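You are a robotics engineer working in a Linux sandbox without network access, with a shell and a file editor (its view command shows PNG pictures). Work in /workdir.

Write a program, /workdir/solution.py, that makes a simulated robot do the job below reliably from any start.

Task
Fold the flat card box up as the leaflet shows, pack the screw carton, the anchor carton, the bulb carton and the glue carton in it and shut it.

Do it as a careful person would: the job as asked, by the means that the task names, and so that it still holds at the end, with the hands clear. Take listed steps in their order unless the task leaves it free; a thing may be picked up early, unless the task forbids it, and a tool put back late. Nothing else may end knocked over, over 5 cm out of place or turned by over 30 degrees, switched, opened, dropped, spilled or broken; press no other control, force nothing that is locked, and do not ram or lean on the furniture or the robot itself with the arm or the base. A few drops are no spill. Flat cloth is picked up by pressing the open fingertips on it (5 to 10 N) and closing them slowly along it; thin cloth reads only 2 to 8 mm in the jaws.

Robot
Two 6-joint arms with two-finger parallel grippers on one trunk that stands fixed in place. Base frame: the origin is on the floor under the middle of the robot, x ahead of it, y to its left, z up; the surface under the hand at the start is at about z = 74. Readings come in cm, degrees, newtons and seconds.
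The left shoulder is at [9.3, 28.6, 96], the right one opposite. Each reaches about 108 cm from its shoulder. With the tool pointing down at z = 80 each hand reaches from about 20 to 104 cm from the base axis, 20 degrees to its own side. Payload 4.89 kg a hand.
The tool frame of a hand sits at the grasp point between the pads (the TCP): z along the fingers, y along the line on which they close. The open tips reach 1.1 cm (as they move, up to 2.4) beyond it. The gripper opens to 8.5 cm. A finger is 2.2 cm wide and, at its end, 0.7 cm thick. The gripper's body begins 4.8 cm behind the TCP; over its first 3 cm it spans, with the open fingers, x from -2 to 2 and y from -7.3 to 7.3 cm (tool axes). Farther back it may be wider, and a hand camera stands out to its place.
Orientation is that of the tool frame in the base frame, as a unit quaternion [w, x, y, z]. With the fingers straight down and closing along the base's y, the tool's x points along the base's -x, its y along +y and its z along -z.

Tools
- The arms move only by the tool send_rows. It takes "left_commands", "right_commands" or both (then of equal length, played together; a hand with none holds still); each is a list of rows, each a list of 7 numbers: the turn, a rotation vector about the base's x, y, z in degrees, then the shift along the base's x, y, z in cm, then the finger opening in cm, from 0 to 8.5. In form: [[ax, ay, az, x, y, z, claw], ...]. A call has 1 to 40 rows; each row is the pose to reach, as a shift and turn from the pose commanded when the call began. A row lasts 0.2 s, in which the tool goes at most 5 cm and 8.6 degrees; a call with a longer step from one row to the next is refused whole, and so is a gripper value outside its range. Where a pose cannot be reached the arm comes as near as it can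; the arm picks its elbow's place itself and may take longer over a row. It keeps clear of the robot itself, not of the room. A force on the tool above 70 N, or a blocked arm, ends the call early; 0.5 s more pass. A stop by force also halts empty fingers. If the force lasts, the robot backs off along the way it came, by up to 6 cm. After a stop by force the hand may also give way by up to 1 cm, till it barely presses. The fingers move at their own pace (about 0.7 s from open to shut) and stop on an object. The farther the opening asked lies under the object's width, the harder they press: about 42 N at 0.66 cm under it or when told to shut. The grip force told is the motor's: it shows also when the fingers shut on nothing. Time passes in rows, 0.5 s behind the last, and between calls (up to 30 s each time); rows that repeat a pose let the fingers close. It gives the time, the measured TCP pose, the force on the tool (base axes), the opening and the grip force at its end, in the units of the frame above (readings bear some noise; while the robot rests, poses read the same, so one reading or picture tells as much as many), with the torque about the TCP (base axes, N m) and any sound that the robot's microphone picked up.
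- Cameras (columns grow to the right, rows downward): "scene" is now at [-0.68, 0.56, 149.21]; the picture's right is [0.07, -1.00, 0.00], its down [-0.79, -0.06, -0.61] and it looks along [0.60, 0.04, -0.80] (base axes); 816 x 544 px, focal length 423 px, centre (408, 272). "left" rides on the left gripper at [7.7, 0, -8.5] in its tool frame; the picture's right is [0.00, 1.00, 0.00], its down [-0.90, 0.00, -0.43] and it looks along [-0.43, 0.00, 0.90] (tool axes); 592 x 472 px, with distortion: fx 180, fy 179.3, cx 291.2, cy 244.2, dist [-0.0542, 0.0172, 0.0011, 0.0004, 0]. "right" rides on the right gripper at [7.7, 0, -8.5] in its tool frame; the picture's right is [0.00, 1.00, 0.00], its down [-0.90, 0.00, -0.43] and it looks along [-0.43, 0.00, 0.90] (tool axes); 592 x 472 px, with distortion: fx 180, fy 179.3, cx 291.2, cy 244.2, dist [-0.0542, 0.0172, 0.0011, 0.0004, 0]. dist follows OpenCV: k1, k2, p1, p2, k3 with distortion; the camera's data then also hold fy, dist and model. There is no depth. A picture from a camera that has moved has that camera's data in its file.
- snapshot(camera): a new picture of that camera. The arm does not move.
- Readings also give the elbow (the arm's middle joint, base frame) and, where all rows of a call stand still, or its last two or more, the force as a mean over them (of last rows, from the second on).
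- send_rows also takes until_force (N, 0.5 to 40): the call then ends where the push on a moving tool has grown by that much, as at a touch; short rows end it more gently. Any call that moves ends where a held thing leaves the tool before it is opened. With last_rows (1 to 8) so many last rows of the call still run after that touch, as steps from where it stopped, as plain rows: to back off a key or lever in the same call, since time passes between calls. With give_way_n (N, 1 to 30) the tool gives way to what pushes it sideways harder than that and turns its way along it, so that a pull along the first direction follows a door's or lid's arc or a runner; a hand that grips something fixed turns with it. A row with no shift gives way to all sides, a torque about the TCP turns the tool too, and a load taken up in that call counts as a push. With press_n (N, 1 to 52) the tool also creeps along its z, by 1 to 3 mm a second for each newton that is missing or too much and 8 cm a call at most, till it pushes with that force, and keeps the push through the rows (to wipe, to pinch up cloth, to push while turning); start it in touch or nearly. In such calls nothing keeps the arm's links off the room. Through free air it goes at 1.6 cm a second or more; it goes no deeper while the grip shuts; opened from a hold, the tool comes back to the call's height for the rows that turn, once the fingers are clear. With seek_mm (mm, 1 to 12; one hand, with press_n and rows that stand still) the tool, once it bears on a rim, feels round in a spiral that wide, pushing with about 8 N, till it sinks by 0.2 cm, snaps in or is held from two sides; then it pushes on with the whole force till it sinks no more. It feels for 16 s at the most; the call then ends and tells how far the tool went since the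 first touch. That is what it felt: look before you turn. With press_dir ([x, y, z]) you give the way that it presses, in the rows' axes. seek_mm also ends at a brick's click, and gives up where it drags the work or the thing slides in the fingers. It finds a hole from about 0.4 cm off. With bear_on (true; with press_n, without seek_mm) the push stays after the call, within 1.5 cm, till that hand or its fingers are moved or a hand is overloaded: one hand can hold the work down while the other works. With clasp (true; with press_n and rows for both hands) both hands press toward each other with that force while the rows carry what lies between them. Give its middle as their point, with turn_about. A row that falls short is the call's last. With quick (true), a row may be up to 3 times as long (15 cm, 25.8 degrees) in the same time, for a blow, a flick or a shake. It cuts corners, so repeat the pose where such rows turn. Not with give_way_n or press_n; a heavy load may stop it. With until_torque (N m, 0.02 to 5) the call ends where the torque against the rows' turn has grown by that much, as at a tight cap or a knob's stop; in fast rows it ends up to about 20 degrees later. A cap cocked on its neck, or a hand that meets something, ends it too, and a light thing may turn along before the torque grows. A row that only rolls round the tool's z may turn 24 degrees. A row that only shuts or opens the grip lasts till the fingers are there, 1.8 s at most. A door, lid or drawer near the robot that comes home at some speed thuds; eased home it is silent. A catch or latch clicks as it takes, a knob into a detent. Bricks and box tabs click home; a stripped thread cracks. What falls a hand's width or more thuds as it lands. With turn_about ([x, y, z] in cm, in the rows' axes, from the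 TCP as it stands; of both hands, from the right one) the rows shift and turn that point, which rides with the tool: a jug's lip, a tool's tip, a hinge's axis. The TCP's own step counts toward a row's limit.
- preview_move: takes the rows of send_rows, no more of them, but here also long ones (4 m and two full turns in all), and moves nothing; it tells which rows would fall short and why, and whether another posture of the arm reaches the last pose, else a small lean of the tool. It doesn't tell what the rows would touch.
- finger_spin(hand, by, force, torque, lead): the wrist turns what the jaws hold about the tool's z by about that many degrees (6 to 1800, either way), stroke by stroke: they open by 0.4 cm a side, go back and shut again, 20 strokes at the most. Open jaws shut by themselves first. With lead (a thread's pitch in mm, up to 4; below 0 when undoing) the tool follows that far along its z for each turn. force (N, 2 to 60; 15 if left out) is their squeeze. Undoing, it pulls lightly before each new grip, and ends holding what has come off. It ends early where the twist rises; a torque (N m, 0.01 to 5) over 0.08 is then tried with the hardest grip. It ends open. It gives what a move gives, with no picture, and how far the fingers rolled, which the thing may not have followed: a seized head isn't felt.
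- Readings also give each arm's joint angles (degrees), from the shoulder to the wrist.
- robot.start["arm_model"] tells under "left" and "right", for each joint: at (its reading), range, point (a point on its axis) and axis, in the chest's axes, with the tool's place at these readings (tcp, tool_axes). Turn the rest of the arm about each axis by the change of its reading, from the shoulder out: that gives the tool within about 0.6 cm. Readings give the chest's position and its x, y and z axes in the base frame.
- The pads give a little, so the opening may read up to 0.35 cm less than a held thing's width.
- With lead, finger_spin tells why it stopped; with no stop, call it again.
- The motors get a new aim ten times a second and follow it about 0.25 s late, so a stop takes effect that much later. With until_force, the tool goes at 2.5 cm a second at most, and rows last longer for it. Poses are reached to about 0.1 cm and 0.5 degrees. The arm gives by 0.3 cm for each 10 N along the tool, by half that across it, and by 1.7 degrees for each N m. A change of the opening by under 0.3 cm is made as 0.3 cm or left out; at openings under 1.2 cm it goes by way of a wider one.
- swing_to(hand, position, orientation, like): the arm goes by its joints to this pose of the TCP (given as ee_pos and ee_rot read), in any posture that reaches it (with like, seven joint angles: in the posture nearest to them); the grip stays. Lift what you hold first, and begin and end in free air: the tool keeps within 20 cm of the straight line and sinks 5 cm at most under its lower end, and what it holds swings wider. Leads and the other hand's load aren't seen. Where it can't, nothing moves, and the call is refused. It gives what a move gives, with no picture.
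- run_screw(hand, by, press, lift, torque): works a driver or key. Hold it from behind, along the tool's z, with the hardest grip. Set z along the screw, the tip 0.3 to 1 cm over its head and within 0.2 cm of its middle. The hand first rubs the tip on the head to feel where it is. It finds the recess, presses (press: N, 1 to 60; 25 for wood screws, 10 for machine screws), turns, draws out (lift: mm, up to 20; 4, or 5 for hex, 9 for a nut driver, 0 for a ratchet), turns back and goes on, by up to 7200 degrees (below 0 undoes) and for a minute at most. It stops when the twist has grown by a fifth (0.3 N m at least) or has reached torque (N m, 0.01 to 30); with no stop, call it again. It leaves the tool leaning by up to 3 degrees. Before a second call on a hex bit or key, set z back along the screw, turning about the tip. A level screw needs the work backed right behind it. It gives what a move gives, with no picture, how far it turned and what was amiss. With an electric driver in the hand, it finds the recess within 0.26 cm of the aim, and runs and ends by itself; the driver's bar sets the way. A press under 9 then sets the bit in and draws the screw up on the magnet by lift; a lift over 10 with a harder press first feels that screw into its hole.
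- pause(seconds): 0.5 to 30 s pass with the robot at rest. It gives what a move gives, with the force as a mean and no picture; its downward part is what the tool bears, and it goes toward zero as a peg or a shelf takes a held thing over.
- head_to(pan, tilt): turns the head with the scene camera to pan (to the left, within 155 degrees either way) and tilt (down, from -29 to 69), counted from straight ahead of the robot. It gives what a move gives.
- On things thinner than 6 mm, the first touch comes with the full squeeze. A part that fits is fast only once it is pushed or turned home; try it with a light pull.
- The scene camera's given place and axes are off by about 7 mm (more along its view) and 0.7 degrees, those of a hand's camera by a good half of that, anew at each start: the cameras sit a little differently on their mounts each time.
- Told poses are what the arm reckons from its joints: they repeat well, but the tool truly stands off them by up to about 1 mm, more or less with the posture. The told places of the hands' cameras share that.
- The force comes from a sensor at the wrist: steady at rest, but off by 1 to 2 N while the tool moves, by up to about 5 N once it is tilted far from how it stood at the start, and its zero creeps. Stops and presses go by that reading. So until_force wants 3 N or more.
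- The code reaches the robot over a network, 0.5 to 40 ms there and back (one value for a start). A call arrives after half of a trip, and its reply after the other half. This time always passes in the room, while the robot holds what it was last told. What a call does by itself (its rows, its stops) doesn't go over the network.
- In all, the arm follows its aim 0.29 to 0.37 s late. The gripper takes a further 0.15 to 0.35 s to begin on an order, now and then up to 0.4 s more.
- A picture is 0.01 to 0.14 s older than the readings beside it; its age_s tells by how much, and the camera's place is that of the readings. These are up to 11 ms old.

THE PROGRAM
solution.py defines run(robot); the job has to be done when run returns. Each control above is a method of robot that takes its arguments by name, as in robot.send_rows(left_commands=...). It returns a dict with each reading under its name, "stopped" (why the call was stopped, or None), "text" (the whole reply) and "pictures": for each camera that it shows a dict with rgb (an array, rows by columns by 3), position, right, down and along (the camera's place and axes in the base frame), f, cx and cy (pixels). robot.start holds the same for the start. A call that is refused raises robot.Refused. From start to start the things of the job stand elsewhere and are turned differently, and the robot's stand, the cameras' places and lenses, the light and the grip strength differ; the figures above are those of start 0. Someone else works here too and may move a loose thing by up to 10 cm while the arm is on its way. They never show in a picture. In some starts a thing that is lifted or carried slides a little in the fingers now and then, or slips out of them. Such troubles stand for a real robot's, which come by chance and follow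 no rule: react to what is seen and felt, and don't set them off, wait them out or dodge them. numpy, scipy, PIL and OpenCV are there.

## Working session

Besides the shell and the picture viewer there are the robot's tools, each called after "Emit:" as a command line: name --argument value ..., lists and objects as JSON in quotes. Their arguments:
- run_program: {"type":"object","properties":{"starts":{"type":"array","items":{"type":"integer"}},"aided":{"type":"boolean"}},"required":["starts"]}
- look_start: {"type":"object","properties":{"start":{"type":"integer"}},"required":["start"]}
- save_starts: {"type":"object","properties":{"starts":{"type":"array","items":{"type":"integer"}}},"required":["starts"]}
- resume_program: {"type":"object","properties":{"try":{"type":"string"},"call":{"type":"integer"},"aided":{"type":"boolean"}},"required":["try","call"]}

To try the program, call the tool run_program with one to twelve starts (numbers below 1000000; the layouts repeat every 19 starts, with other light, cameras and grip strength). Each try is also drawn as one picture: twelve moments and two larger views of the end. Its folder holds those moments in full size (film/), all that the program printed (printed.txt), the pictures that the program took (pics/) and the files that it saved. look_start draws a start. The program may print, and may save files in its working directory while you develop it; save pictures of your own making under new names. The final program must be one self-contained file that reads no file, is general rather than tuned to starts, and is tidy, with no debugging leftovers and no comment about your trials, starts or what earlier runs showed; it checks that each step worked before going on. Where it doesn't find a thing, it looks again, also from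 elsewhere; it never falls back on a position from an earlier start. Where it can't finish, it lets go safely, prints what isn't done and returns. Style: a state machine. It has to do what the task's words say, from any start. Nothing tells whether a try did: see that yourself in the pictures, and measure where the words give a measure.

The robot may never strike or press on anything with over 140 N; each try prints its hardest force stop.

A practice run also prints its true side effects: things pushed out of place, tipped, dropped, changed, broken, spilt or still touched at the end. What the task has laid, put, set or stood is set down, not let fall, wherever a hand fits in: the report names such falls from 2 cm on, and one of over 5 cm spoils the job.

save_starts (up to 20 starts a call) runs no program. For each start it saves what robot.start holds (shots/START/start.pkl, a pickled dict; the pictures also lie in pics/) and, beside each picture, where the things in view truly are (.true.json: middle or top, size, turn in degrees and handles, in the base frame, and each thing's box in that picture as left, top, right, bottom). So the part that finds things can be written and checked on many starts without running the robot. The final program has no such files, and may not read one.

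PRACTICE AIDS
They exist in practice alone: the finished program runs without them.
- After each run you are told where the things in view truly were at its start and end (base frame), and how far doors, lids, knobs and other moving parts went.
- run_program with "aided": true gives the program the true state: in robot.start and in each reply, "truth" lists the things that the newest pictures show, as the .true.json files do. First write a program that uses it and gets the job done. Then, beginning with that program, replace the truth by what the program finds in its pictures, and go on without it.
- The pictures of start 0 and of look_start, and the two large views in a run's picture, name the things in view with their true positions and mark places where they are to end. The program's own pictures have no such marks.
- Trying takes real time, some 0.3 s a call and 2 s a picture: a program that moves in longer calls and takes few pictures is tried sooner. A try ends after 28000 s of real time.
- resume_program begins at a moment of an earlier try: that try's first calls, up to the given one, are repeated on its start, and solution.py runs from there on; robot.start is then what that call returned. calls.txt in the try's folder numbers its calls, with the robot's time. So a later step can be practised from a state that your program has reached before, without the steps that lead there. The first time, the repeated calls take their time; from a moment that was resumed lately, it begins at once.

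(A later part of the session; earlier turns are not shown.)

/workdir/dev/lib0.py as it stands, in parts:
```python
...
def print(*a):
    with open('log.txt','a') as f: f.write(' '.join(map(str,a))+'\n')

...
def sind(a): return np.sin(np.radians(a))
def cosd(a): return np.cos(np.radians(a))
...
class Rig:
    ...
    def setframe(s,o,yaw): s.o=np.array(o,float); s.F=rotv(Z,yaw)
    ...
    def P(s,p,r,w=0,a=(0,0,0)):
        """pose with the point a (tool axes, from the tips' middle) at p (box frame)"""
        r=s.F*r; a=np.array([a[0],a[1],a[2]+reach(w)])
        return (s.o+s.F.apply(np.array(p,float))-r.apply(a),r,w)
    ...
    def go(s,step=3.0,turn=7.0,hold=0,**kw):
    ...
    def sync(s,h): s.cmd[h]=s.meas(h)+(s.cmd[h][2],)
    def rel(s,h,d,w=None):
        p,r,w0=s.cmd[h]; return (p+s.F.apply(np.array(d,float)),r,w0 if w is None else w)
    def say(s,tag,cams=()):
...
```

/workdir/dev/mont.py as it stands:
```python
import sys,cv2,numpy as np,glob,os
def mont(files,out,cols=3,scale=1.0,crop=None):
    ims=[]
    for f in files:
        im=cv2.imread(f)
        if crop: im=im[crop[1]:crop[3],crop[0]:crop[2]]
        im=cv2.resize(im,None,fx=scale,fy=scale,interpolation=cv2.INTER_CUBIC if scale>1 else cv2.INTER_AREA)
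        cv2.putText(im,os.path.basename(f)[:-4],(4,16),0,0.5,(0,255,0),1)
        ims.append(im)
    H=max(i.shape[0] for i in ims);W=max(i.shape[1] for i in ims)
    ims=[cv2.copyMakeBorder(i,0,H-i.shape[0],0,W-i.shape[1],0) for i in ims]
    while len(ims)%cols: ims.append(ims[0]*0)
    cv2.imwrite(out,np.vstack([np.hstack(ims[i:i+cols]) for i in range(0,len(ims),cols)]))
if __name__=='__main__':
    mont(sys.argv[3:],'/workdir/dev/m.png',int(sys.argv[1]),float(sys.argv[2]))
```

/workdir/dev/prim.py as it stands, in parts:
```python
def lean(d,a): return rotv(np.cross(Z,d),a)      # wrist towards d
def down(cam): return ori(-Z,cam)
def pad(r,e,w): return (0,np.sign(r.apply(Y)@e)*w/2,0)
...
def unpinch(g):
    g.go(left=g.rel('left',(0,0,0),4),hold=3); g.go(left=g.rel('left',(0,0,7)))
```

View /workdir/dev/m.png

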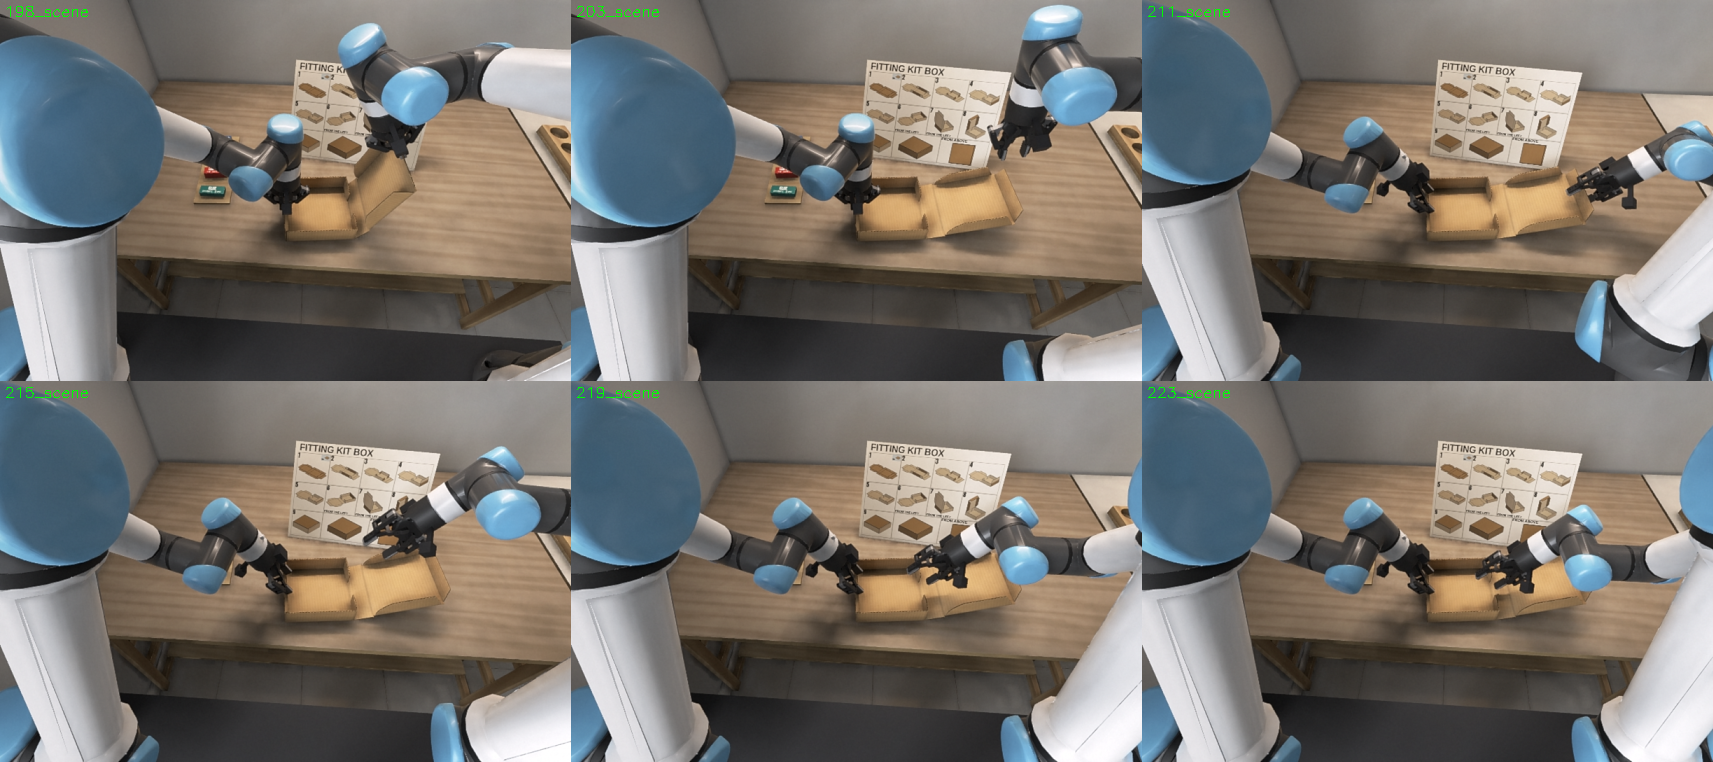

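```bash
cd /workdir; cp dev/e1.py dev/e_carry.py; cat > dev/e1.py <<'E'
def run(robot):
    g=Rig(robot); g.setframe([48.85,-5.2,74],5.65)
    r=lean(-Y,30)*down(-Y)
    K=lambda v,z:g.P((0,v,z),r,5,(-1.1,0,0))
    arc=lambda t,rad=21:K(-9.65-rad*cosd(t),0.15+rad*sind(t))
    g.go(right=[K(-39,16),K(-35,2.5),arc(7)]); g.say('under',['right'])
    g.go(right=[arc(t) for t in np.linspace(7,50,8)],hold=1); g.say('50',['right','left'])
    g.go(right=[arc(t) for t in np.linspace(50,102,8)],hold=25); g.say('up',['right','left'])
    g.go(right=[arc(t) for t in np.linspace(102,30,10)],hold=2); g.say('rest',['right','left'])
    unpinch(g); rl=lean(Y,30)*down(Y)
    g.go(left=[g.P((0,9.3,9),rl,6,(1.1,0,0)),g.P((0,9.3,5.8),rl,6,(1.1,0,0))])
    g.go(left=g.rel('left',(0,0,0)),hold=5,press_n=25,bear_on=True,press_dir=[0,0,-1]); g.say('hold',['left'])
    def B(v,z,w=7.3,l=40):
        r=lean(-Y,l)*down(-X); return g.P((0,v,z),r,w,pad(r,Y,w))
    arc=lambda t,rad=21.5:B(-9.65-rad*cosd(t),0.15+rad*sind(t))
    g.go(right=[K(-36,12),B(-35,12),arc(30)]); g.say('behind',['right','left'])
    g.go(right=[arc(t) for t in np.linspace(30,90,10)],hold=2); g.say('vert',['right','left','scene'])
    lid=lambda al,d,**k:B(-9.65+d*cosd(al)-0.15*sind(al),5.3+d*sind(al)+0.15*cosd(al),**k)
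    g.go(right=[lid(75,12),lid(60,9),lid(45,7)],hold=2); g.say('45',['right','left','scene'])
    g.go(right=[lid(35,6.3),lid(27,6)],hold=2); g.say('27',['right','left','scene'])
E
cat dev/lib0.py dev/prim.py dev/e1.py > solution.py
```

```text
(no output)
```

Emit:
resume_program --try "031_start0" --call 161 --aided true

```text
start 0: the program ran to its end; ended at 356 s after 31 calls; force stops 0; side effects: kit box roll is still touched; kit box lid is still touched; kit box flap is still touched; picture: runs/032_start0/film.png
truly, at the start (base frame, cm): flat card box middle [48.1, -4.9, 74.1], turned -175.0 degrees; screw carton middle [75.0, 27.9, 75.9], turned -90.0 degrees; flat card box inside top [48.2, -5.1, 74.3], turned -175.0 degrees; anchor carton middle [67.9, 27.5, 75.9], turned -87.0 degrees; bulb carton middle [60.7, 27.1, 76.2], turned -84.0 degrees; glue carton middle [53.5, 26.7, 75.8], turned -90.0 degrees; flat card box left side middle [59.8, -4.0, 74.1], turned to 0.0 degrees (shut 90.0, open 0.0); flat card box left back ear middle [60.8, -16.1, 74.1], turned to 0.0 degrees (shut 90.0, open 0.0); flat card box back wall middle [49.2, -17.1, 74.1], turned to -0.0 degrees (shut 90.0, open 0.0); box leaflet middle [78.6, -17.1, 87.3], turned -96.0 degrees; flat card box left front ear middle [58.8, 8.2, 74.1], turned to -0.0 degrees (shut 90.0, open 0.0); flat card box front wall middle [47.1, 7.2, 74.1], turned to -0.0 degrees (shut 90.0, open 0.0); flat card box left lid wing middle [60.8, -28.3, 74.1], turned to 0.0 degrees (shut 90.0, open 0.0); flat card box right side middle [36.5, -5.9, 74.1], turned to 0.0 degrees (shut 90.0, open 0.0); flat card box right back ear middle [37.5, -18.0, 74.1], turned to 0.0 degrees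 (shut 90.0, open 0.0); flat card box lid middle [50.1, -28.8, 74.1], turned to 0.0 degrees (shut 90.0, open 0.0)
truly, at the end (base frame, cm): flat card box middle [48.9, -5.2, 74.1], turned -174.0 degrees; flat card box wall top middle [47.9, 4.1, 79.2], turned to 91.5 degrees (shut 90.0, open 0.0); flat card box back wall middle [49.8, -14.8, 76.7], turned to 90.5 degrees (shut 90.0, open 0.0); flat card box front wall middle [47.9, 4.5, 76.7], turned to 89.5 degrees (shut 90.0, open 0.0); flat card box lid flap middle [48.1, 2.8, 87.1], turned to 63.4 degrees (shut 90.0, open 0.0); flat card box lid middle [49.0, -6.8, 83.8], turned to 59.8 degrees (shut 90.0, open 0.0); flat card box right back ear middle [43.5, -15.1, 76.7], turned to 90.0 degrees (shut 90.0, open 0.0); flat card box left back ear middle [56.0, -13.8, 76.7], turned to 90.0 degrees (shut 90.0, open 0.0); flat card box right lid wing middle [40.4, -6.4, 82.2], turned to 93.7 degrees (shut 90.0, open 0.0); flat card box left lid wing middle [57.4, -4.7, 82.2], turned to 93.3 degrees (shut 90.0, open 0.0); flat card box right side middle [39.8, -6.1, 76.7], turned to 90.7 degrees (shut 90.0, open 0.0); flat card box left side middle [57.9, -4.3, 76.7], turned to 90.9 degrees (shut 90.0, open 0.0); box leaflet middle [78.6, -17.1, 87.3], turned -96.0 degrees; goods board middle [64.3, 27.3, 74.4], turned -87.0 degrees
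truly, parts that move: flat card box left side turns from 90 (shut) to 0 (open) degrees: 0 at the start, 0 to 91.3 on the way, 90.9 at the end; flat card box left back ear turns from 90 (shut) to 0 (open) degrees: 0 at the start, 0 to 90 on the way, 90 at the end; flat card box back wall turns from 90 (shut) to 0 (open) degrees: -0 at the start, -0 to 90.5 on the way, 90.5 at the end; flat card box left front ear turns from 90 (shut) to 0 (open) degrees: -0 at the start, -0 to 89.6 on the way, 89.6 at the end; flat card box front wall turns from 90 (shut) to 0 (open) degrees: -0 at the start, -0 to 90.1 on the way, 89.5 at the end; flat card box left lid wing turns from 90 (shut) to 0 (open) degrees: 0 at the start, 0 to 93.4 on the way, 93.3 at the end; flat card box right side turns from 90 (shut) to 0 (open) degrees: 0 at the start, 0 to 90.8 on the way, 90.7 at the end; flat card box right back ear turns from 90 (shut) to 0 (open) degrees: 0 at the start, 0 to 90.1 on the way, 90 at the end
```

```bash
cd /workdir; dev/L | sed 's/LS=.*FW=9.//'; python3 dev/mont.py 3 0.7 $(ls runs/032_start0/pics/*.png | tail -6)
```

```text
/workdir/runs/032_start0
07:07:26
under #2 t=323 L(-0.04,9.41,2.18)F(-0.1,2.4,0.5) R(0.02,-31.54,2.21)F(0.5,-2.9,1.9)  WT=78 IW=102 BW=15 LW=93 RW=94 LF=63 box[-0.   0.1  0.2] y-174 t0
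50 #5 t=326 L(-0.04,9.32,2.20)F(0.0,0.5,0.2) R(0.01,-24.14,15.68)F(-0.1,0.0,1.0)  WT=78 IW=102 BW=44 LID=8 LW=93 RW=94 LF=63 box[ 0.  -0.   0.3] y-174 t1
up #8 t=333 L(-0.04,9.31,2.19)F(-0.2,0.8,-0.3) R(0.01,-6.31,20.14)F(0.6,-0.7,1.2)  WT=78 IW=102 BW=90 LID=15 LW=93 RW=94 LF=63 box[ 0.  -0.   0.3] y-174 t1
rest #11 t=336 L(-0.04,9.32,2.18)F(-0.1,-0.2,-0.3) R(-0.02,-28.82,10.08)F(0.3,0.5,1.2)  WT=78 IW=103 BW=37 LID=2 LW=93 RW=94 LF=63 box[-0.   0.   0.2] y-174 t0
   ! 345.4 ['heard: click, click']
hold #16 t=345 L(0.04,8.31,5.93)F(-2.4,0.5,23.9) R(-0.05,-28.82,10.11)F(0.3,0.7,1.1)  WT=86 BW=37 LID=2 LW=93 RW=94 LF=63 box[-0.   0.   0.2] y-174 t0
behind #19 t=350 L(0.03,8.30,5.90)F(-2.2,-0.3,23.8) R(-0.03,-31.13,8.60)F(0.2,-0.0,2.1) LS=91 RS=91 LBE=87 RBE=88 FW=89 WT=90 BW=37 LID=2 LW=93 RW=94 LF=63 box[-0.   0.   0.2] y-174 t0
vert #23 t=353 L(0.05,8.32,5.88)F(-2.3,0.5,24.1) R(-0.11,-12.47,19.39)F(0.2,-0.0,1.6)  WT=90 BW=85 LID=9 LW=93 RW=94 LF=63 box[ 0.  -0.   0.2] y-174 t0
45 #27 t=355 L(0.03,8.31,5.87)F(-2.3,0.6,24.1) R(-0.05,-7.64,8.13)F(0.7,-0.3,3.7)  WT=92 BW=90 LID=43 LW=93 RW=94 LF=63 box[ 0.  -0.   0.1] y-174 t0
27 #31 t=356 L(0.03,8.31,5.88)F(-2.4,0.5,24.0) R(0.03,-7.27,5.91)F(1.7,-1.5,3.8)  WT=92 BW=90 LID=60 LW=93 RW=94 LF=63 box[ 0.  -0.   0.1] y-174 t0
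```

View /workdir/dev/m.png

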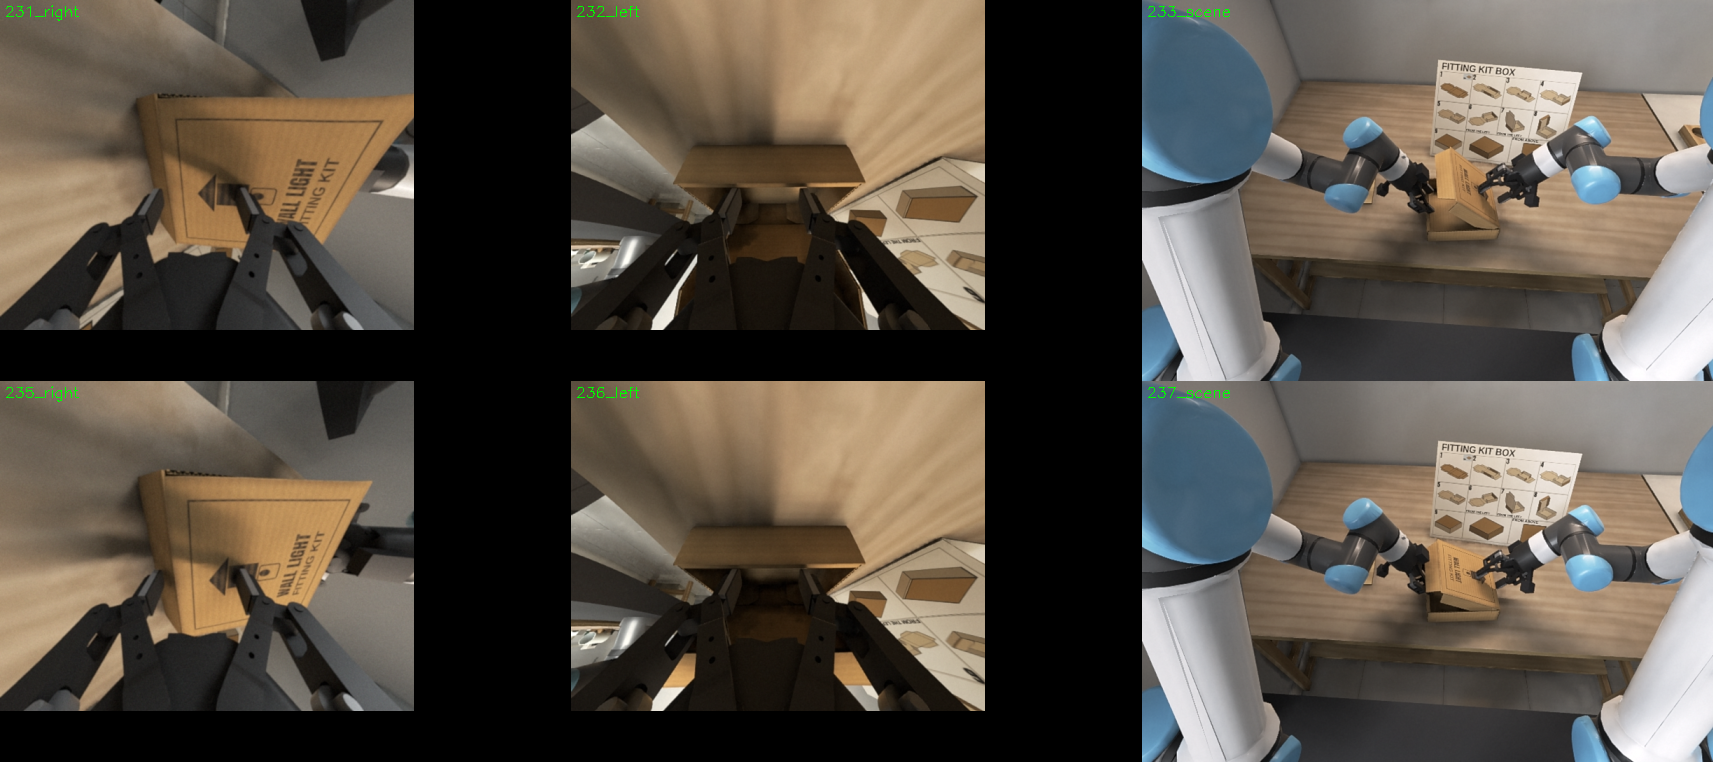

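```bash
cd /workdir; cp dev/e1.py dev/e_raise.py; cat > dev/e1.py <<'E'
def run(robot):
    g=Rig(robot); g.setframe([48.85,-5.2,74],5.65)
    rl=lean(Y,30)*down(Y); K=lambda v,z:g.P((0,v,z),rl,6,(-1.1,0,0))
    def B(v,z,w=7.3,l=40):
        r=lean(-Y,l)*down(-X); return g.P((0,v,z),r,w,pad(r,Y,w))
    def lid(al,d=6,za=3.8):
        v=-9.65+d*cosd(al)-0.15*sind(al); z=5.3+d*sind(al)+0.15*cosd(al)
        return B(v,z,np.hypot(v+9.85,z-za),np.degrees(np.arctan2(z-za,v+9.85)))
    S=lambda t:g.say(t,['right','left','scene'])
    g.go(left=g.rel('left',(0,1,2)),step=1); g.sync('left'); g.go(left=K(13,9.5)); S('free')
    g.go(right=[lid(a) for a in (35,25,16)],step=0.5,hold=2); S('16')
    g.go(left=[K(10.5,8.6),K(9.2,7.9),K(8.15,7.55)],step=0.4,hold=2); S('tuck')
    g.go(right=lid(8),step=0.2,hold=2); S('8')
    g.go(left=K(11,9),hold=2); S('off')
    g.go(right=lid(0),step=0.2,hold=2); S('0')
    g.go(left=[K(9,11),K(5,11),K(5,8)]); g.go(left=K(5,6),step=0.2,until_force=15); S('press')
    g.go(left=g.rel('left',(0,0,0)),hold=30); S('held')
    g.go(right=g.rel('right',(0,-3,5)),hold=2); S('roff')
    g.go(left=g.rel('left',(0,3,5)),hold=2); S('loff')
    robot.pause(seconds=20); S('later')
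E
cat dev/lib0.py dev/prim.py dev/e1.py > solution.py
```

```text
(no output)
```

Emit:
resume_program --try "032_start0" --call 188 --aided true

```text
start 0: the program ran to its end; ended at 404 s after 46 calls; force stops 0; side effects: none; picture: runs/033_start0/film.png
truly, at the start (base frame, cm): flat card box middle [48.1, -4.9, 74.1], turned -175.0 degrees; screw carton middle [75.0, 27.9, 75.9], turned -90.0 degrees; flat card box inside top [48.2, -5.1, 74.3], turned -175.0 degrees; anchor carton middle [67.9, 27.5, 75.9], turned -87.0 degrees; bulb carton middle [60.7, 27.1, 76.2], turned -84.0 degrees; glue carton middle [53.5, 26.7, 75.8], turned -90.0 degrees; flat card box left side middle [59.8, -4.0, 74.1], turned to 0.0 degrees (shut 90.0, open 0.0); flat card box left back ear middle [60.8, -16.1, 74.1], turned to 0.0 degrees (shut 90.0, open 0.0); flat card box back wall middle [49.2, -17.1, 74.1], turned to -0.0 degrees (shut 90.0, open 0.0); box leaflet middle [78.6, -17.1, 87.3], turned -96.0 degrees; flat card box left front ear middle [58.8, 8.2, 74.1], turned to -0.0 degrees (shut 90.0, open 0.0); flat card box front wall middle [47.1, 7.2, 74.1], turned to -0.0 degrees (shut 90.0, open 0.0); flat card box left lid wing middle [60.8, -28.3, 74.1], turned to 0.0 degrees (shut 90.0, open 0.0); flat card box right side middle [36.5, -5.9, 74.1], turned to 0.0 degrees (shut 90.0, open 0.0); flat card box right back ear middle [37.5, -18.0, 74.1], turned to 0.0 degrees (shut 90.0, open 0.0); flat card box lid middle [50.1, -28.8, 74.1], turned to 0.0 degrees (shut 90.0, open 0.0)
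truly, at the end (base frame, cm): screw carton middle [75.0, 27.9, 75.9], turned -90.0 degrees; anchor carton middle [67.9, 27.5, 75.9], turned -87.0 degrees; bulb carton middle [60.7, 27.1, 76.2], turned -84.0 degrees; glue carton middle [53.5, 26.7, 75.8], turned -90.0 degrees; flat card box wall top middle [47.9, 4.9, 79.2], turned to 91.5 degrees (shut 90.0, open 0.0); flat card box back wall middle [49.8, -14.1, 76.7], turned to 87.7 degrees (shut 90.0, open 0.0); flat card box inner wall middle [47.9, 4.5, 76.7], turned to 87.7 degrees (shut 90.0, open 0.0); flat card box front wall middle [47.8, 5.2, 76.7], turned to 89.5 degrees (shut 90.0, open 0.0); flat card box lid flap middle [47.9, 4.1, 76.5], turned to 85.4 degrees (shut 90.0, open 0.0); flat card box lid middle [48.9, -5.1, 78.9], turned to 94.3 degrees (shut 90.0, open 0.0); flat card box right lid wing middle [40.3, -5.7, 76.9], turned to 93.6 degrees (shut 90.0, open 0.0); flat card box left side middle [57.9, -3.5, 76.7], turned to 90.9 degrees (shut 90.0, open 0.0); flat card box right side middle [39.7, -5.3, 76.7], turned to 90.7 degrees (shut 90.0, open 0.0); box leaflet middle [78.6, -17.1, 87.3], turned -96.0 degrees; goods board middle [64.3, 27.3, 74.4], turned -87.0 degrees
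truly, parts that move: flat card box left side turns from 90 (shut) to 0 (open) degrees: 0 at the start, 0 to 91 on the way, 90.9 at the end; flat card box left back ear turns from 90 (shut) to 0 (open) degrees: 0 at the start, 0 to 90 on the way, 90 at the end; flat card box back wall turns from 90 (shut) to 0 (open) degrees: -0 at the start, -0 to 90.5 on the way, 87.7 at the end; flat card box left front ear turns from 90 (shut) to 0 (open) degrees: -0 at the start, -0 to -0 on the way, -0 at the end; flat card box front wall turns from 90 (shut) to 0 (open) degrees: -0 at the start, -0 to 90.1 on the way, 89.5 at the end; flat card box left lid wing turns from 90 (shut) to 0 (open) degrees: 0 at the start, 0 to 93.4 on the way, 93.2 at the end; flat card box right side turns from 90 (shut) to 0 (open) degrees: 0 at the start, 0 to 90.7 on the way, 90.7 at the end; flat card box right back ear turns from 90 (shut) to 0 (open) degrees: 0 at the start, 0 to 90 on the way, 89.5 at the end
```

```bash
cd /workdir; dev/L | sed 's/LS=.*LBE/LBE/'
```

```text
/workdir/runs/033_start0
07:14:14
free #5 t=359 L(-0.03,13.98,8.86)F(0.2,2.0,0.1) R(-0.01,-7.64,8.09)F(0.3,-0.3,3.2) LBE=90 RBE=90 FW=90 WT=92 IW=88 BW=90 LID=40 LW=93 RW=94 LF=63 box[0.  0.7 0.1] y-174 t0
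16 #9 t=361 L(-0.03,13.96,8.85)F(0.2,2.1,-0.1) R(0.07,-6.92,5.46)F(-0.2,0.1,3.4) LBE=90 RBE=90 FW=90 WT=92 BW=90 LID=69 LW=93 RW=94 LF=63 box[0.  1.  0.1] y-174 t0
tuck #13 t=365 L(-0.00,9.19,7.02)F(0.6,4.6,0.0) R(0.08,-6.95,5.46)F(0.2,-1.6,3.0) LS=91 RS=91 RBE=90 FW=90 WT=92 BW=89 LID=72 LW=93 RW=94 LF=112 box[0.  0.7 0.1] y-174 t0
8 #17 t=367 L(-0.03,9.20,6.92)F(0.2,5.0,-2.9) R(0.08,-6.84,5.37)F(-1.5,-1.1,10.9) LS=91 RS=91 RBE=89 FW=90 WT=92 BW=86 LID=80 LW=93 RW=94 LF=113 box[0.  0.7 0.1] y-174 t0
off #21 t=368 L(-0.00,11.96,8.41)F(-0.1,2.4,-0.6) R(0.08,-6.83,5.03)F(0.4,-1.0,4.1) LS=91 RS=91 RBE=90 FW=89 WT=92 BW=88 LID=83 LW=93 RW=94 LF=92 box[0.  0.7 0.1] y-174 t0
0 #25 t=370 L(-0.00,11.95,8.41)F(-0.1,2.4,-0.7) R(0.11,-6.76,4.65)F(0.4,-0.2,2.2) LS=91 RS=91 RBE=90 FW=89 WT=92 BW=89 LID=89 LW=93 RW=94 LF=90 box[0.  0.8 0.1] y-174 t0
press #30 t=374 L(0.01,5.98,5.38)F(0.0,2.4,0.6) R(0.08,-6.73,4.59)F(0.1,0.2,0.7) LS=91 RS=91 RFE=90 RBE=90 FW=90 WT=92 IW=88 BW=89 LID=93 RW=94 LF=87 box[0.  0.8 0.1] y-174 t0
held #34 t=381 L(0.01,5.98,5.38)F(0.2,2.8,0.0) R(0.08,-6.73,4.59)F(0.2,0.2,0.5) LS=91 RS=91 RFE=90 RBE=90 FW=90 WT=92 IW=88 BW=88 LID=94 RW=94 LF=85 box[0.  0.8 0.2] y-174 t0
roff #38 t=382 L(0.00,5.97,5.38)F(0.1,2.5,0.0) R(0.04,-9.76,9.64)F(0.6,0.5,0.6) LS=91 RS=91 FW=90 WT=92 IW=88 BW=88 LID=94 RW=94 LF=85 box[0.  0.8 0.2] y-174 t0
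loff #42 t=384 L(0.01,8.96,10.34)F(0.1,2.3,-0.3) R(0.05,-9.75,9.63)F(0.3,0.5,0.3) LS=91 RS=91 FW=90 WT=92 IW=88 BW=88 LID=94 RW=94 LF=85 box[0.  0.8 0.2] y-174 t0
later #45 t=384 L(0.01,8.96,10.34)F(0.1,2.3,-0.3) R(0.05,-9.75,9.63)F(0.3,0.5,0.3) LS=91 RS=91 FW=90 WT=92 IW=88 BW=88 LID=94 RW=94 LF=85 box[0.  0.8 0.2] y-174 t0
```

```bash
cd /workdir; cp dev/e1.py dev/e_close.py; cat > dev/lay.py <<'E'
import json,glob,numpy as np,cv2
def load(s):
    T={}
    for f in glob.glob(f'/workdir/shots/{s}/**/*.true.json',recursive=True):
        d=json.load(open(f))
        for t in (d if isinstance(d,list) else d.get('things',d.get('truth'))): T[t['name']]=t
    return T
if __name__=='__main__':
    ims=[]
    for s in range(19):
        T=load(s); im=np.full((300,330,3),255,np.uint8)
        px=lambda p:np.c_[(55-p[:,1])*3,(100-p[:,0])*3].astype(np.int32)
        def poly(c,yaw,pts,col):
            a=np.radians(yaw);Rm=np.array([[np.cos(a),-np.sin(a)],[np.sin(a),np.cos(a)]]);cv2.polylines(im,[px(np.array(pts)@Rm.T+c[:2])],True,col,1)
        b=T['flat card box'];yaw=(b['yaw']+360)%360-180
        h=[(8.6,20.3),(8.6,15),(14.3,15),(14.3,-15),(8.7,-15),(12.9,-20),(12.9,-31),(8.2,-33),(7,-37.3)]
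        poly(b['centre'],yaw,h+[(-x,y) for x,y in h[::-1]],(0,120,220))
        for k,t in T.items():
            if 'size' in t and 'flat' not in k:
                w,d=t['size'][0]/2,t['size'][1]/2; poly(t['centre'],t['yaw'],[(w,d),(w,-d),(-w,-d),(-w,d)],(0,0,0))
        cv2.putText(im,f"{s}: {b['centre'][0]:.0f},{b['centre'][1]:.0f},{yaw:.0f}",(2,295),0,0.5,(0,0,200)); cv2.circle(im,(165,300),5,(0,0,0)); cv2.rectangle(im,(0,0),(329,299),(128,128,128))
        ims.append(im)
    ims.append(ims[0]*0+255)
    cv2.imwrite('/workdir/dev/m.png',np.vstack([np.hstack(ims[i:i+5]) for i in range(0,20,5)]))
E
python3 dev/lay.py
```

```text
(no output)
```

View /workdir/dev/m.png

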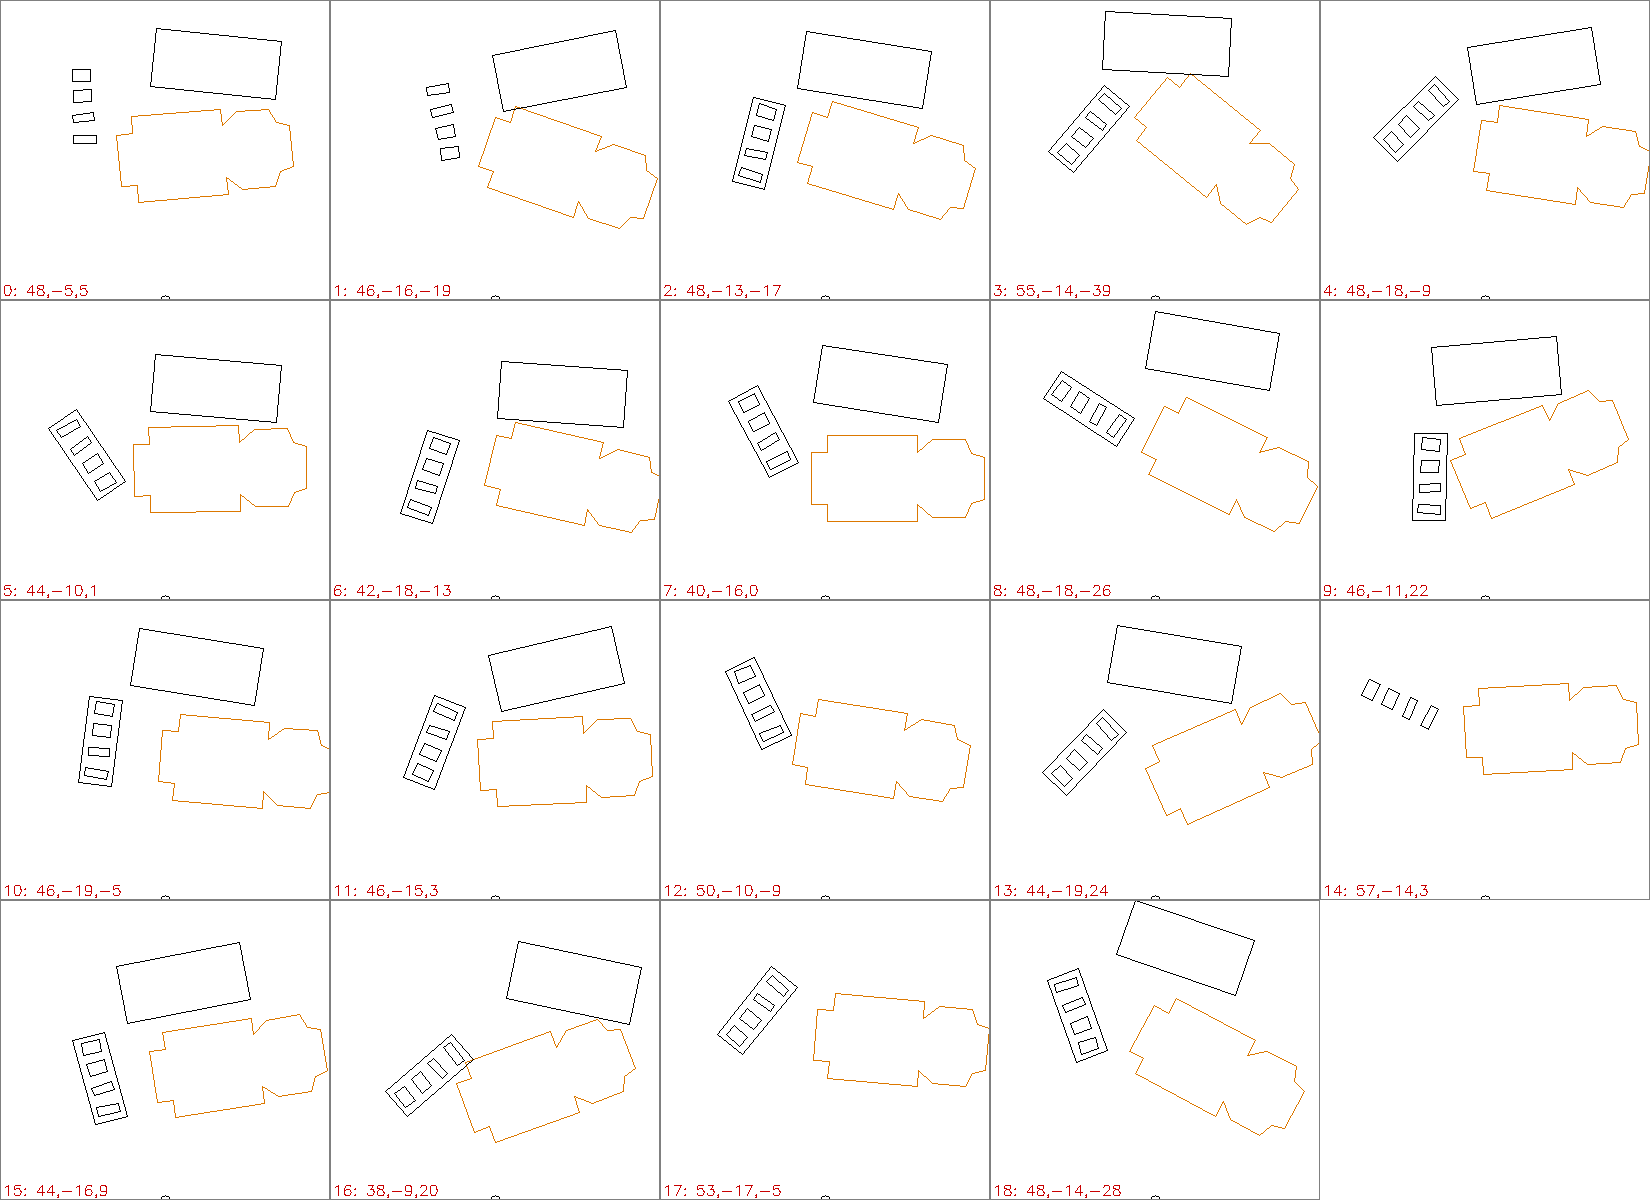

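View /workdir/dev/all.png

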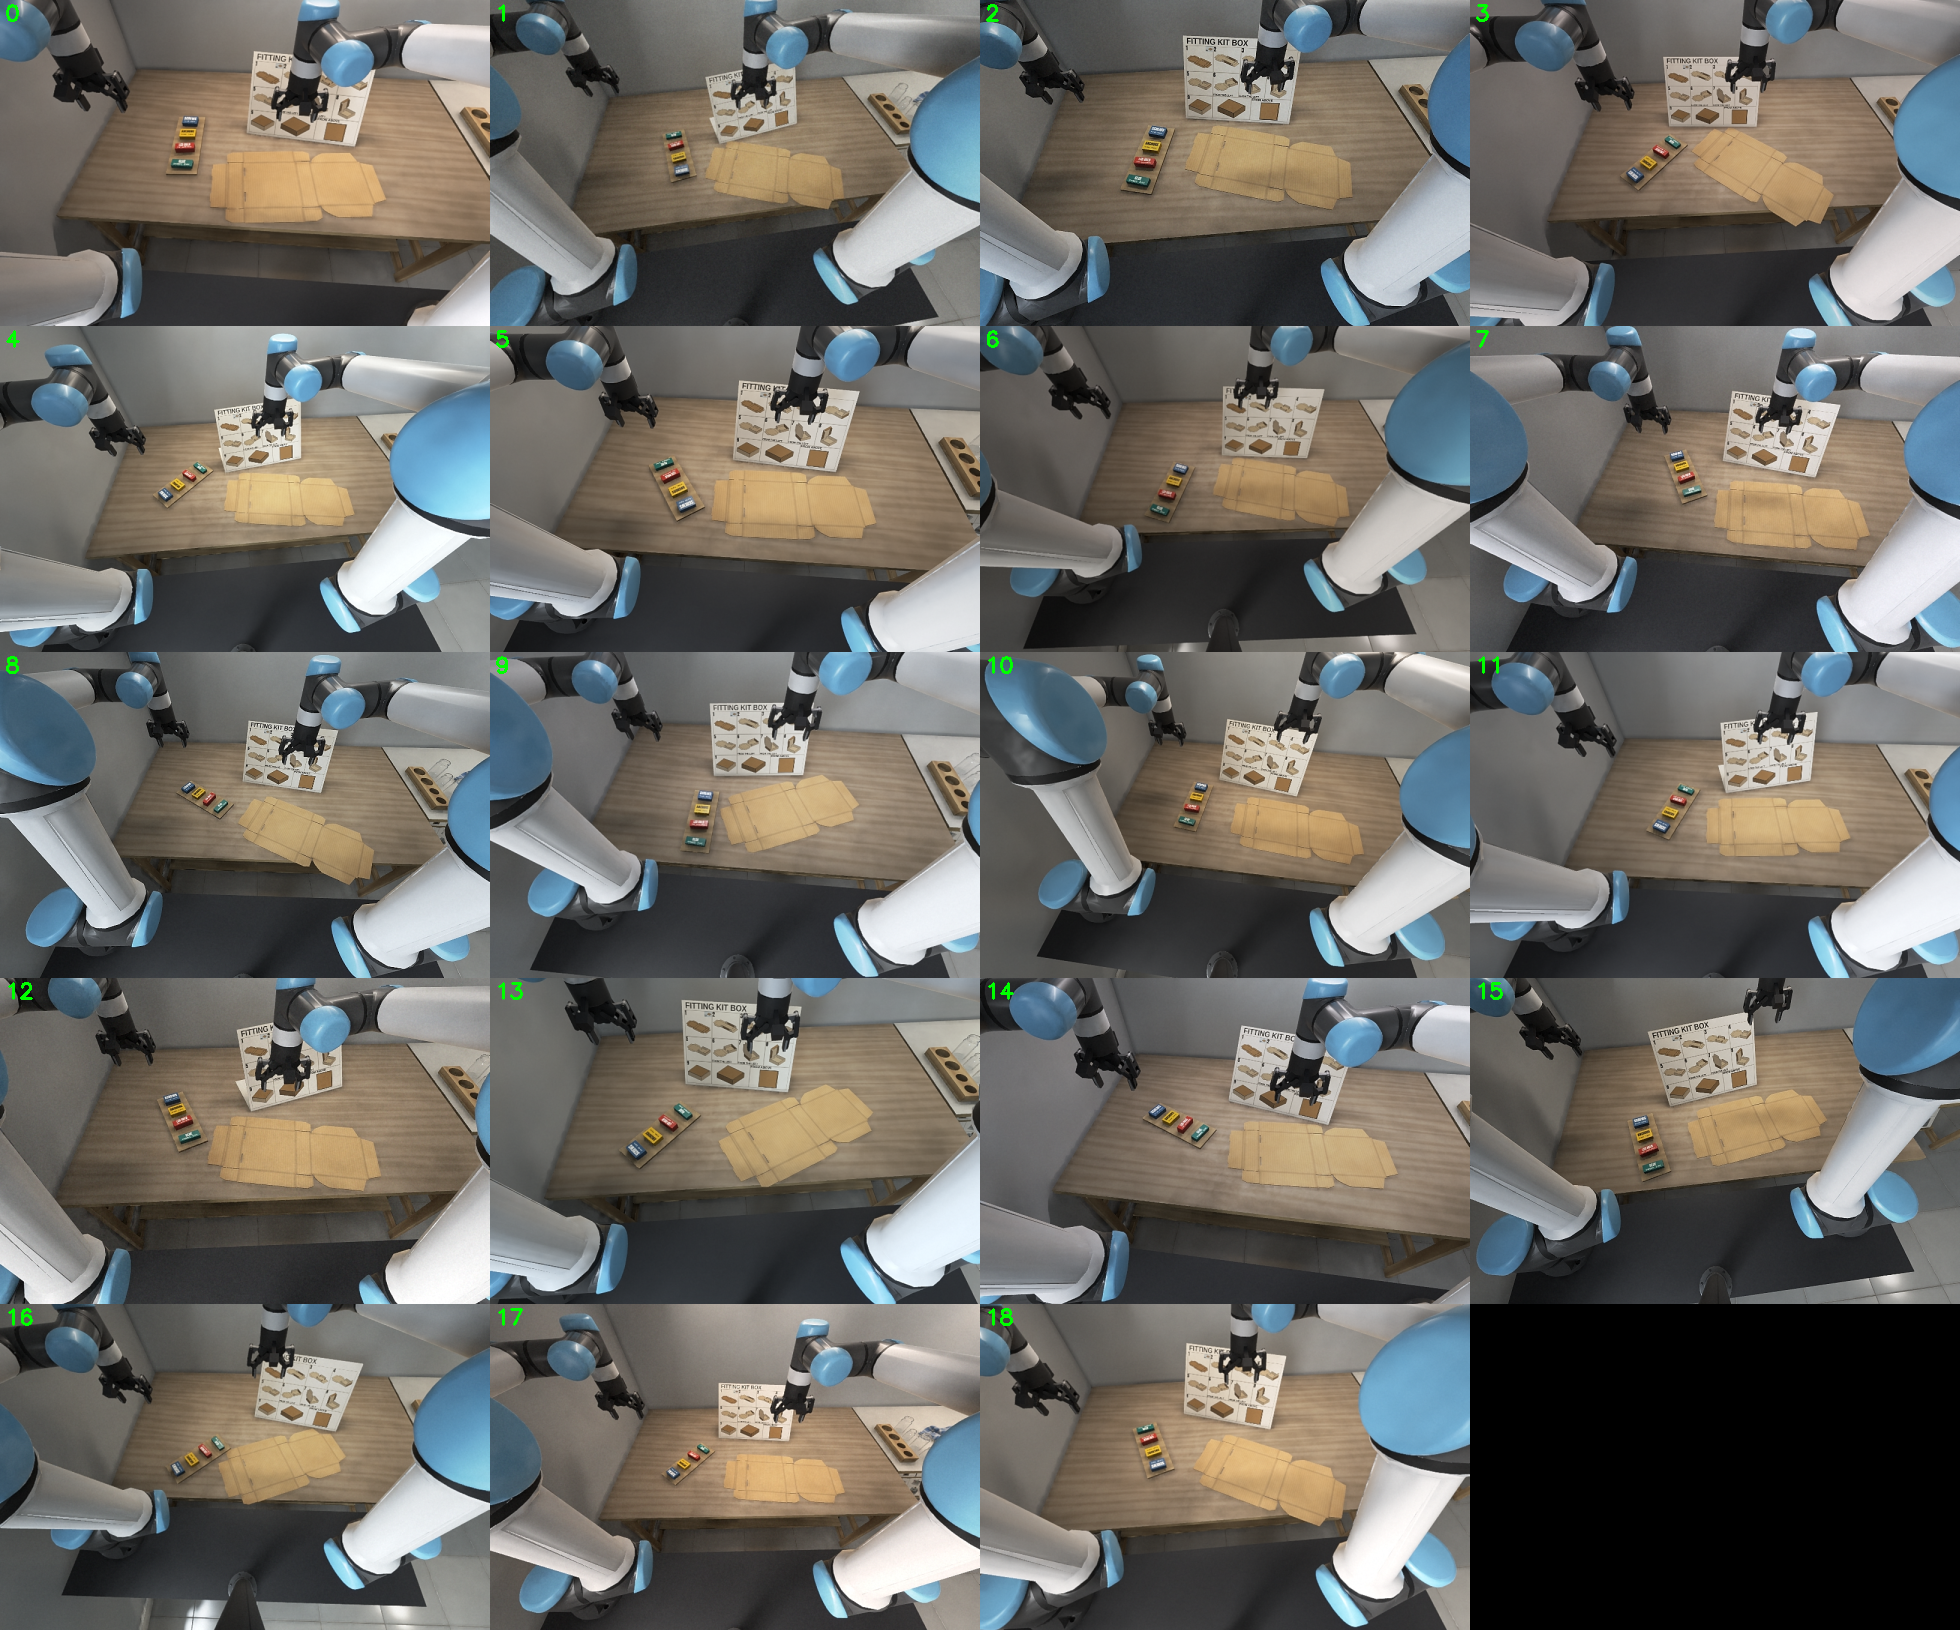

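```bash
cd /workdir; cat dev/cam.py; python3 - <<'E'
import pickle,sys,numpy as np,cv2
sys.path.insert(0,'dev')
from cam import *; from lay import load
d=pickle.load(open('shots/3/start.pkl','rb')); print(d.keys()); print({k:(v if k!='rgb' else v.shape) for k,v in d['pictures']['right'].items()}); print({k:(v if k!='rgb' else v.shape) for k,v in d['pictures']['scene'].items()})
p=pickle.load(open('runs/002_start0/pics.pkl','rb')); print(type(p),len(p), type(p[0]) if isinstance(p,list) else list(p.keys()))
ims=[]
for s in (1,3,6,9):
    d=pickle.load(open(f'shots/{s}/start.pkl','rb'))
    row=[]
    for c in ('scene','right'):
        im=cv2.GaussianBlur(d['pictures'][c]['rgb'].astype(np.float32),(0,0),0.8)+4
        f=np.log(im[...,0]/im[...,2]); f=cv2.applyColorMap(np.clip(f*220,0,255).astype(np.uint8),cv2.COLORMAP_TURBO)
        row.append(cv2.resize(f,(480,340)))
    ims.append(np.vstack(row))
cv2.imwrite('dev/m.png',np.hstack(ims))
E
```

```text
import numpy as np, cv2
def project(c,P):
    P=np.asarray(P,float); d=P-np.asarray(c['position'])
    z=d@np.asarray(c['along']); z=np.maximum(z,1e-3); x=d@np.asarray(c['right'])/z; y=d@np.asarray(c['down'])/z
    if c.get('dist') is not None:
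        k1,k2,p1,p2,k3=c['dist']; r2=x*x+y*y; g=1+k1*r2+k2*r2*r2+k3*r2**3
        x,y=x*g+2*p1*x*y+p2*(r2+2*x*x),y*g+p1*(r2+2*y*y)+2*p2*x*y
    return np.stack([c['f']*x+c['cx'],c.get('fy',c['f'])*y+c['cy']],-1)
def rect(c,o,u,v,W,H,s):
    a,b=np.meshgrid(np.arange(int(W*s))/s,np.arange(int(H*s))/s)
    P=np.asarray(o)+a[...,None]*np.asarray(u)+b[...,None]*np.asarray(v)
    p=project(c,P).astype(np.float32)
    return cv2.remap(np.ascontiguousarray(c['rgb'][:,:,::-1]),p[...,0],p[...,1],cv2.INTER_CUBIC)
dict_keys(['stopped', 'text', 'clock', 'left_ee_pos', 'left_ee_rot', 'left_ft_force', 'left_moment', 'left_width', 'left_grip_force', 'left_joint angles', 'left_elbow', 'right_ee_pos', 'right_ee_rot', 'right_ft_force', 'right_moment', 'right_width', 'right_grip_force', 'right_joint angles', 'right_elbow', 'chest position', 'chest axes', 'head pan, tilt', 'pictures', 'arm_model'])
{'position': array([ 51.68, -14.06, 114.91]), 'right': array([-3.e-04,  1.e+00,  2.e-04]), 'down': array([9.030e-01, 1.000e-04, 4.295e-01]), 'along': array([ 4.295e-01,  4.000e-04, -9.030e-01]), 'f': 180.0, 'cx': 291.2, 'cy': 244.2, 'fy': 179.3, 'dist': array([-0.0542,  0.0172,  0.0011,  0.0004,  0.    ]), 'model': 'radial', 'age_s': 0.018, 'rgb': (472, 592, 3)}
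{'position': array([ -0.8 ,  -0.36, 149.04]), 'right': array([-0.0458, -0.9989,  0.    ]), 'down': array([-0.8072,  0.037 , -0.5891]), 'along': array([ 0.5884, -0.027 , -0.8081]), 'f': 362.8, 'cx': 408.0, 'cy': 272.0, 'age_s': 0.027, 'rgb': (544, 816, 3)}
<class 'list'> 15 <class 'dict'>
```

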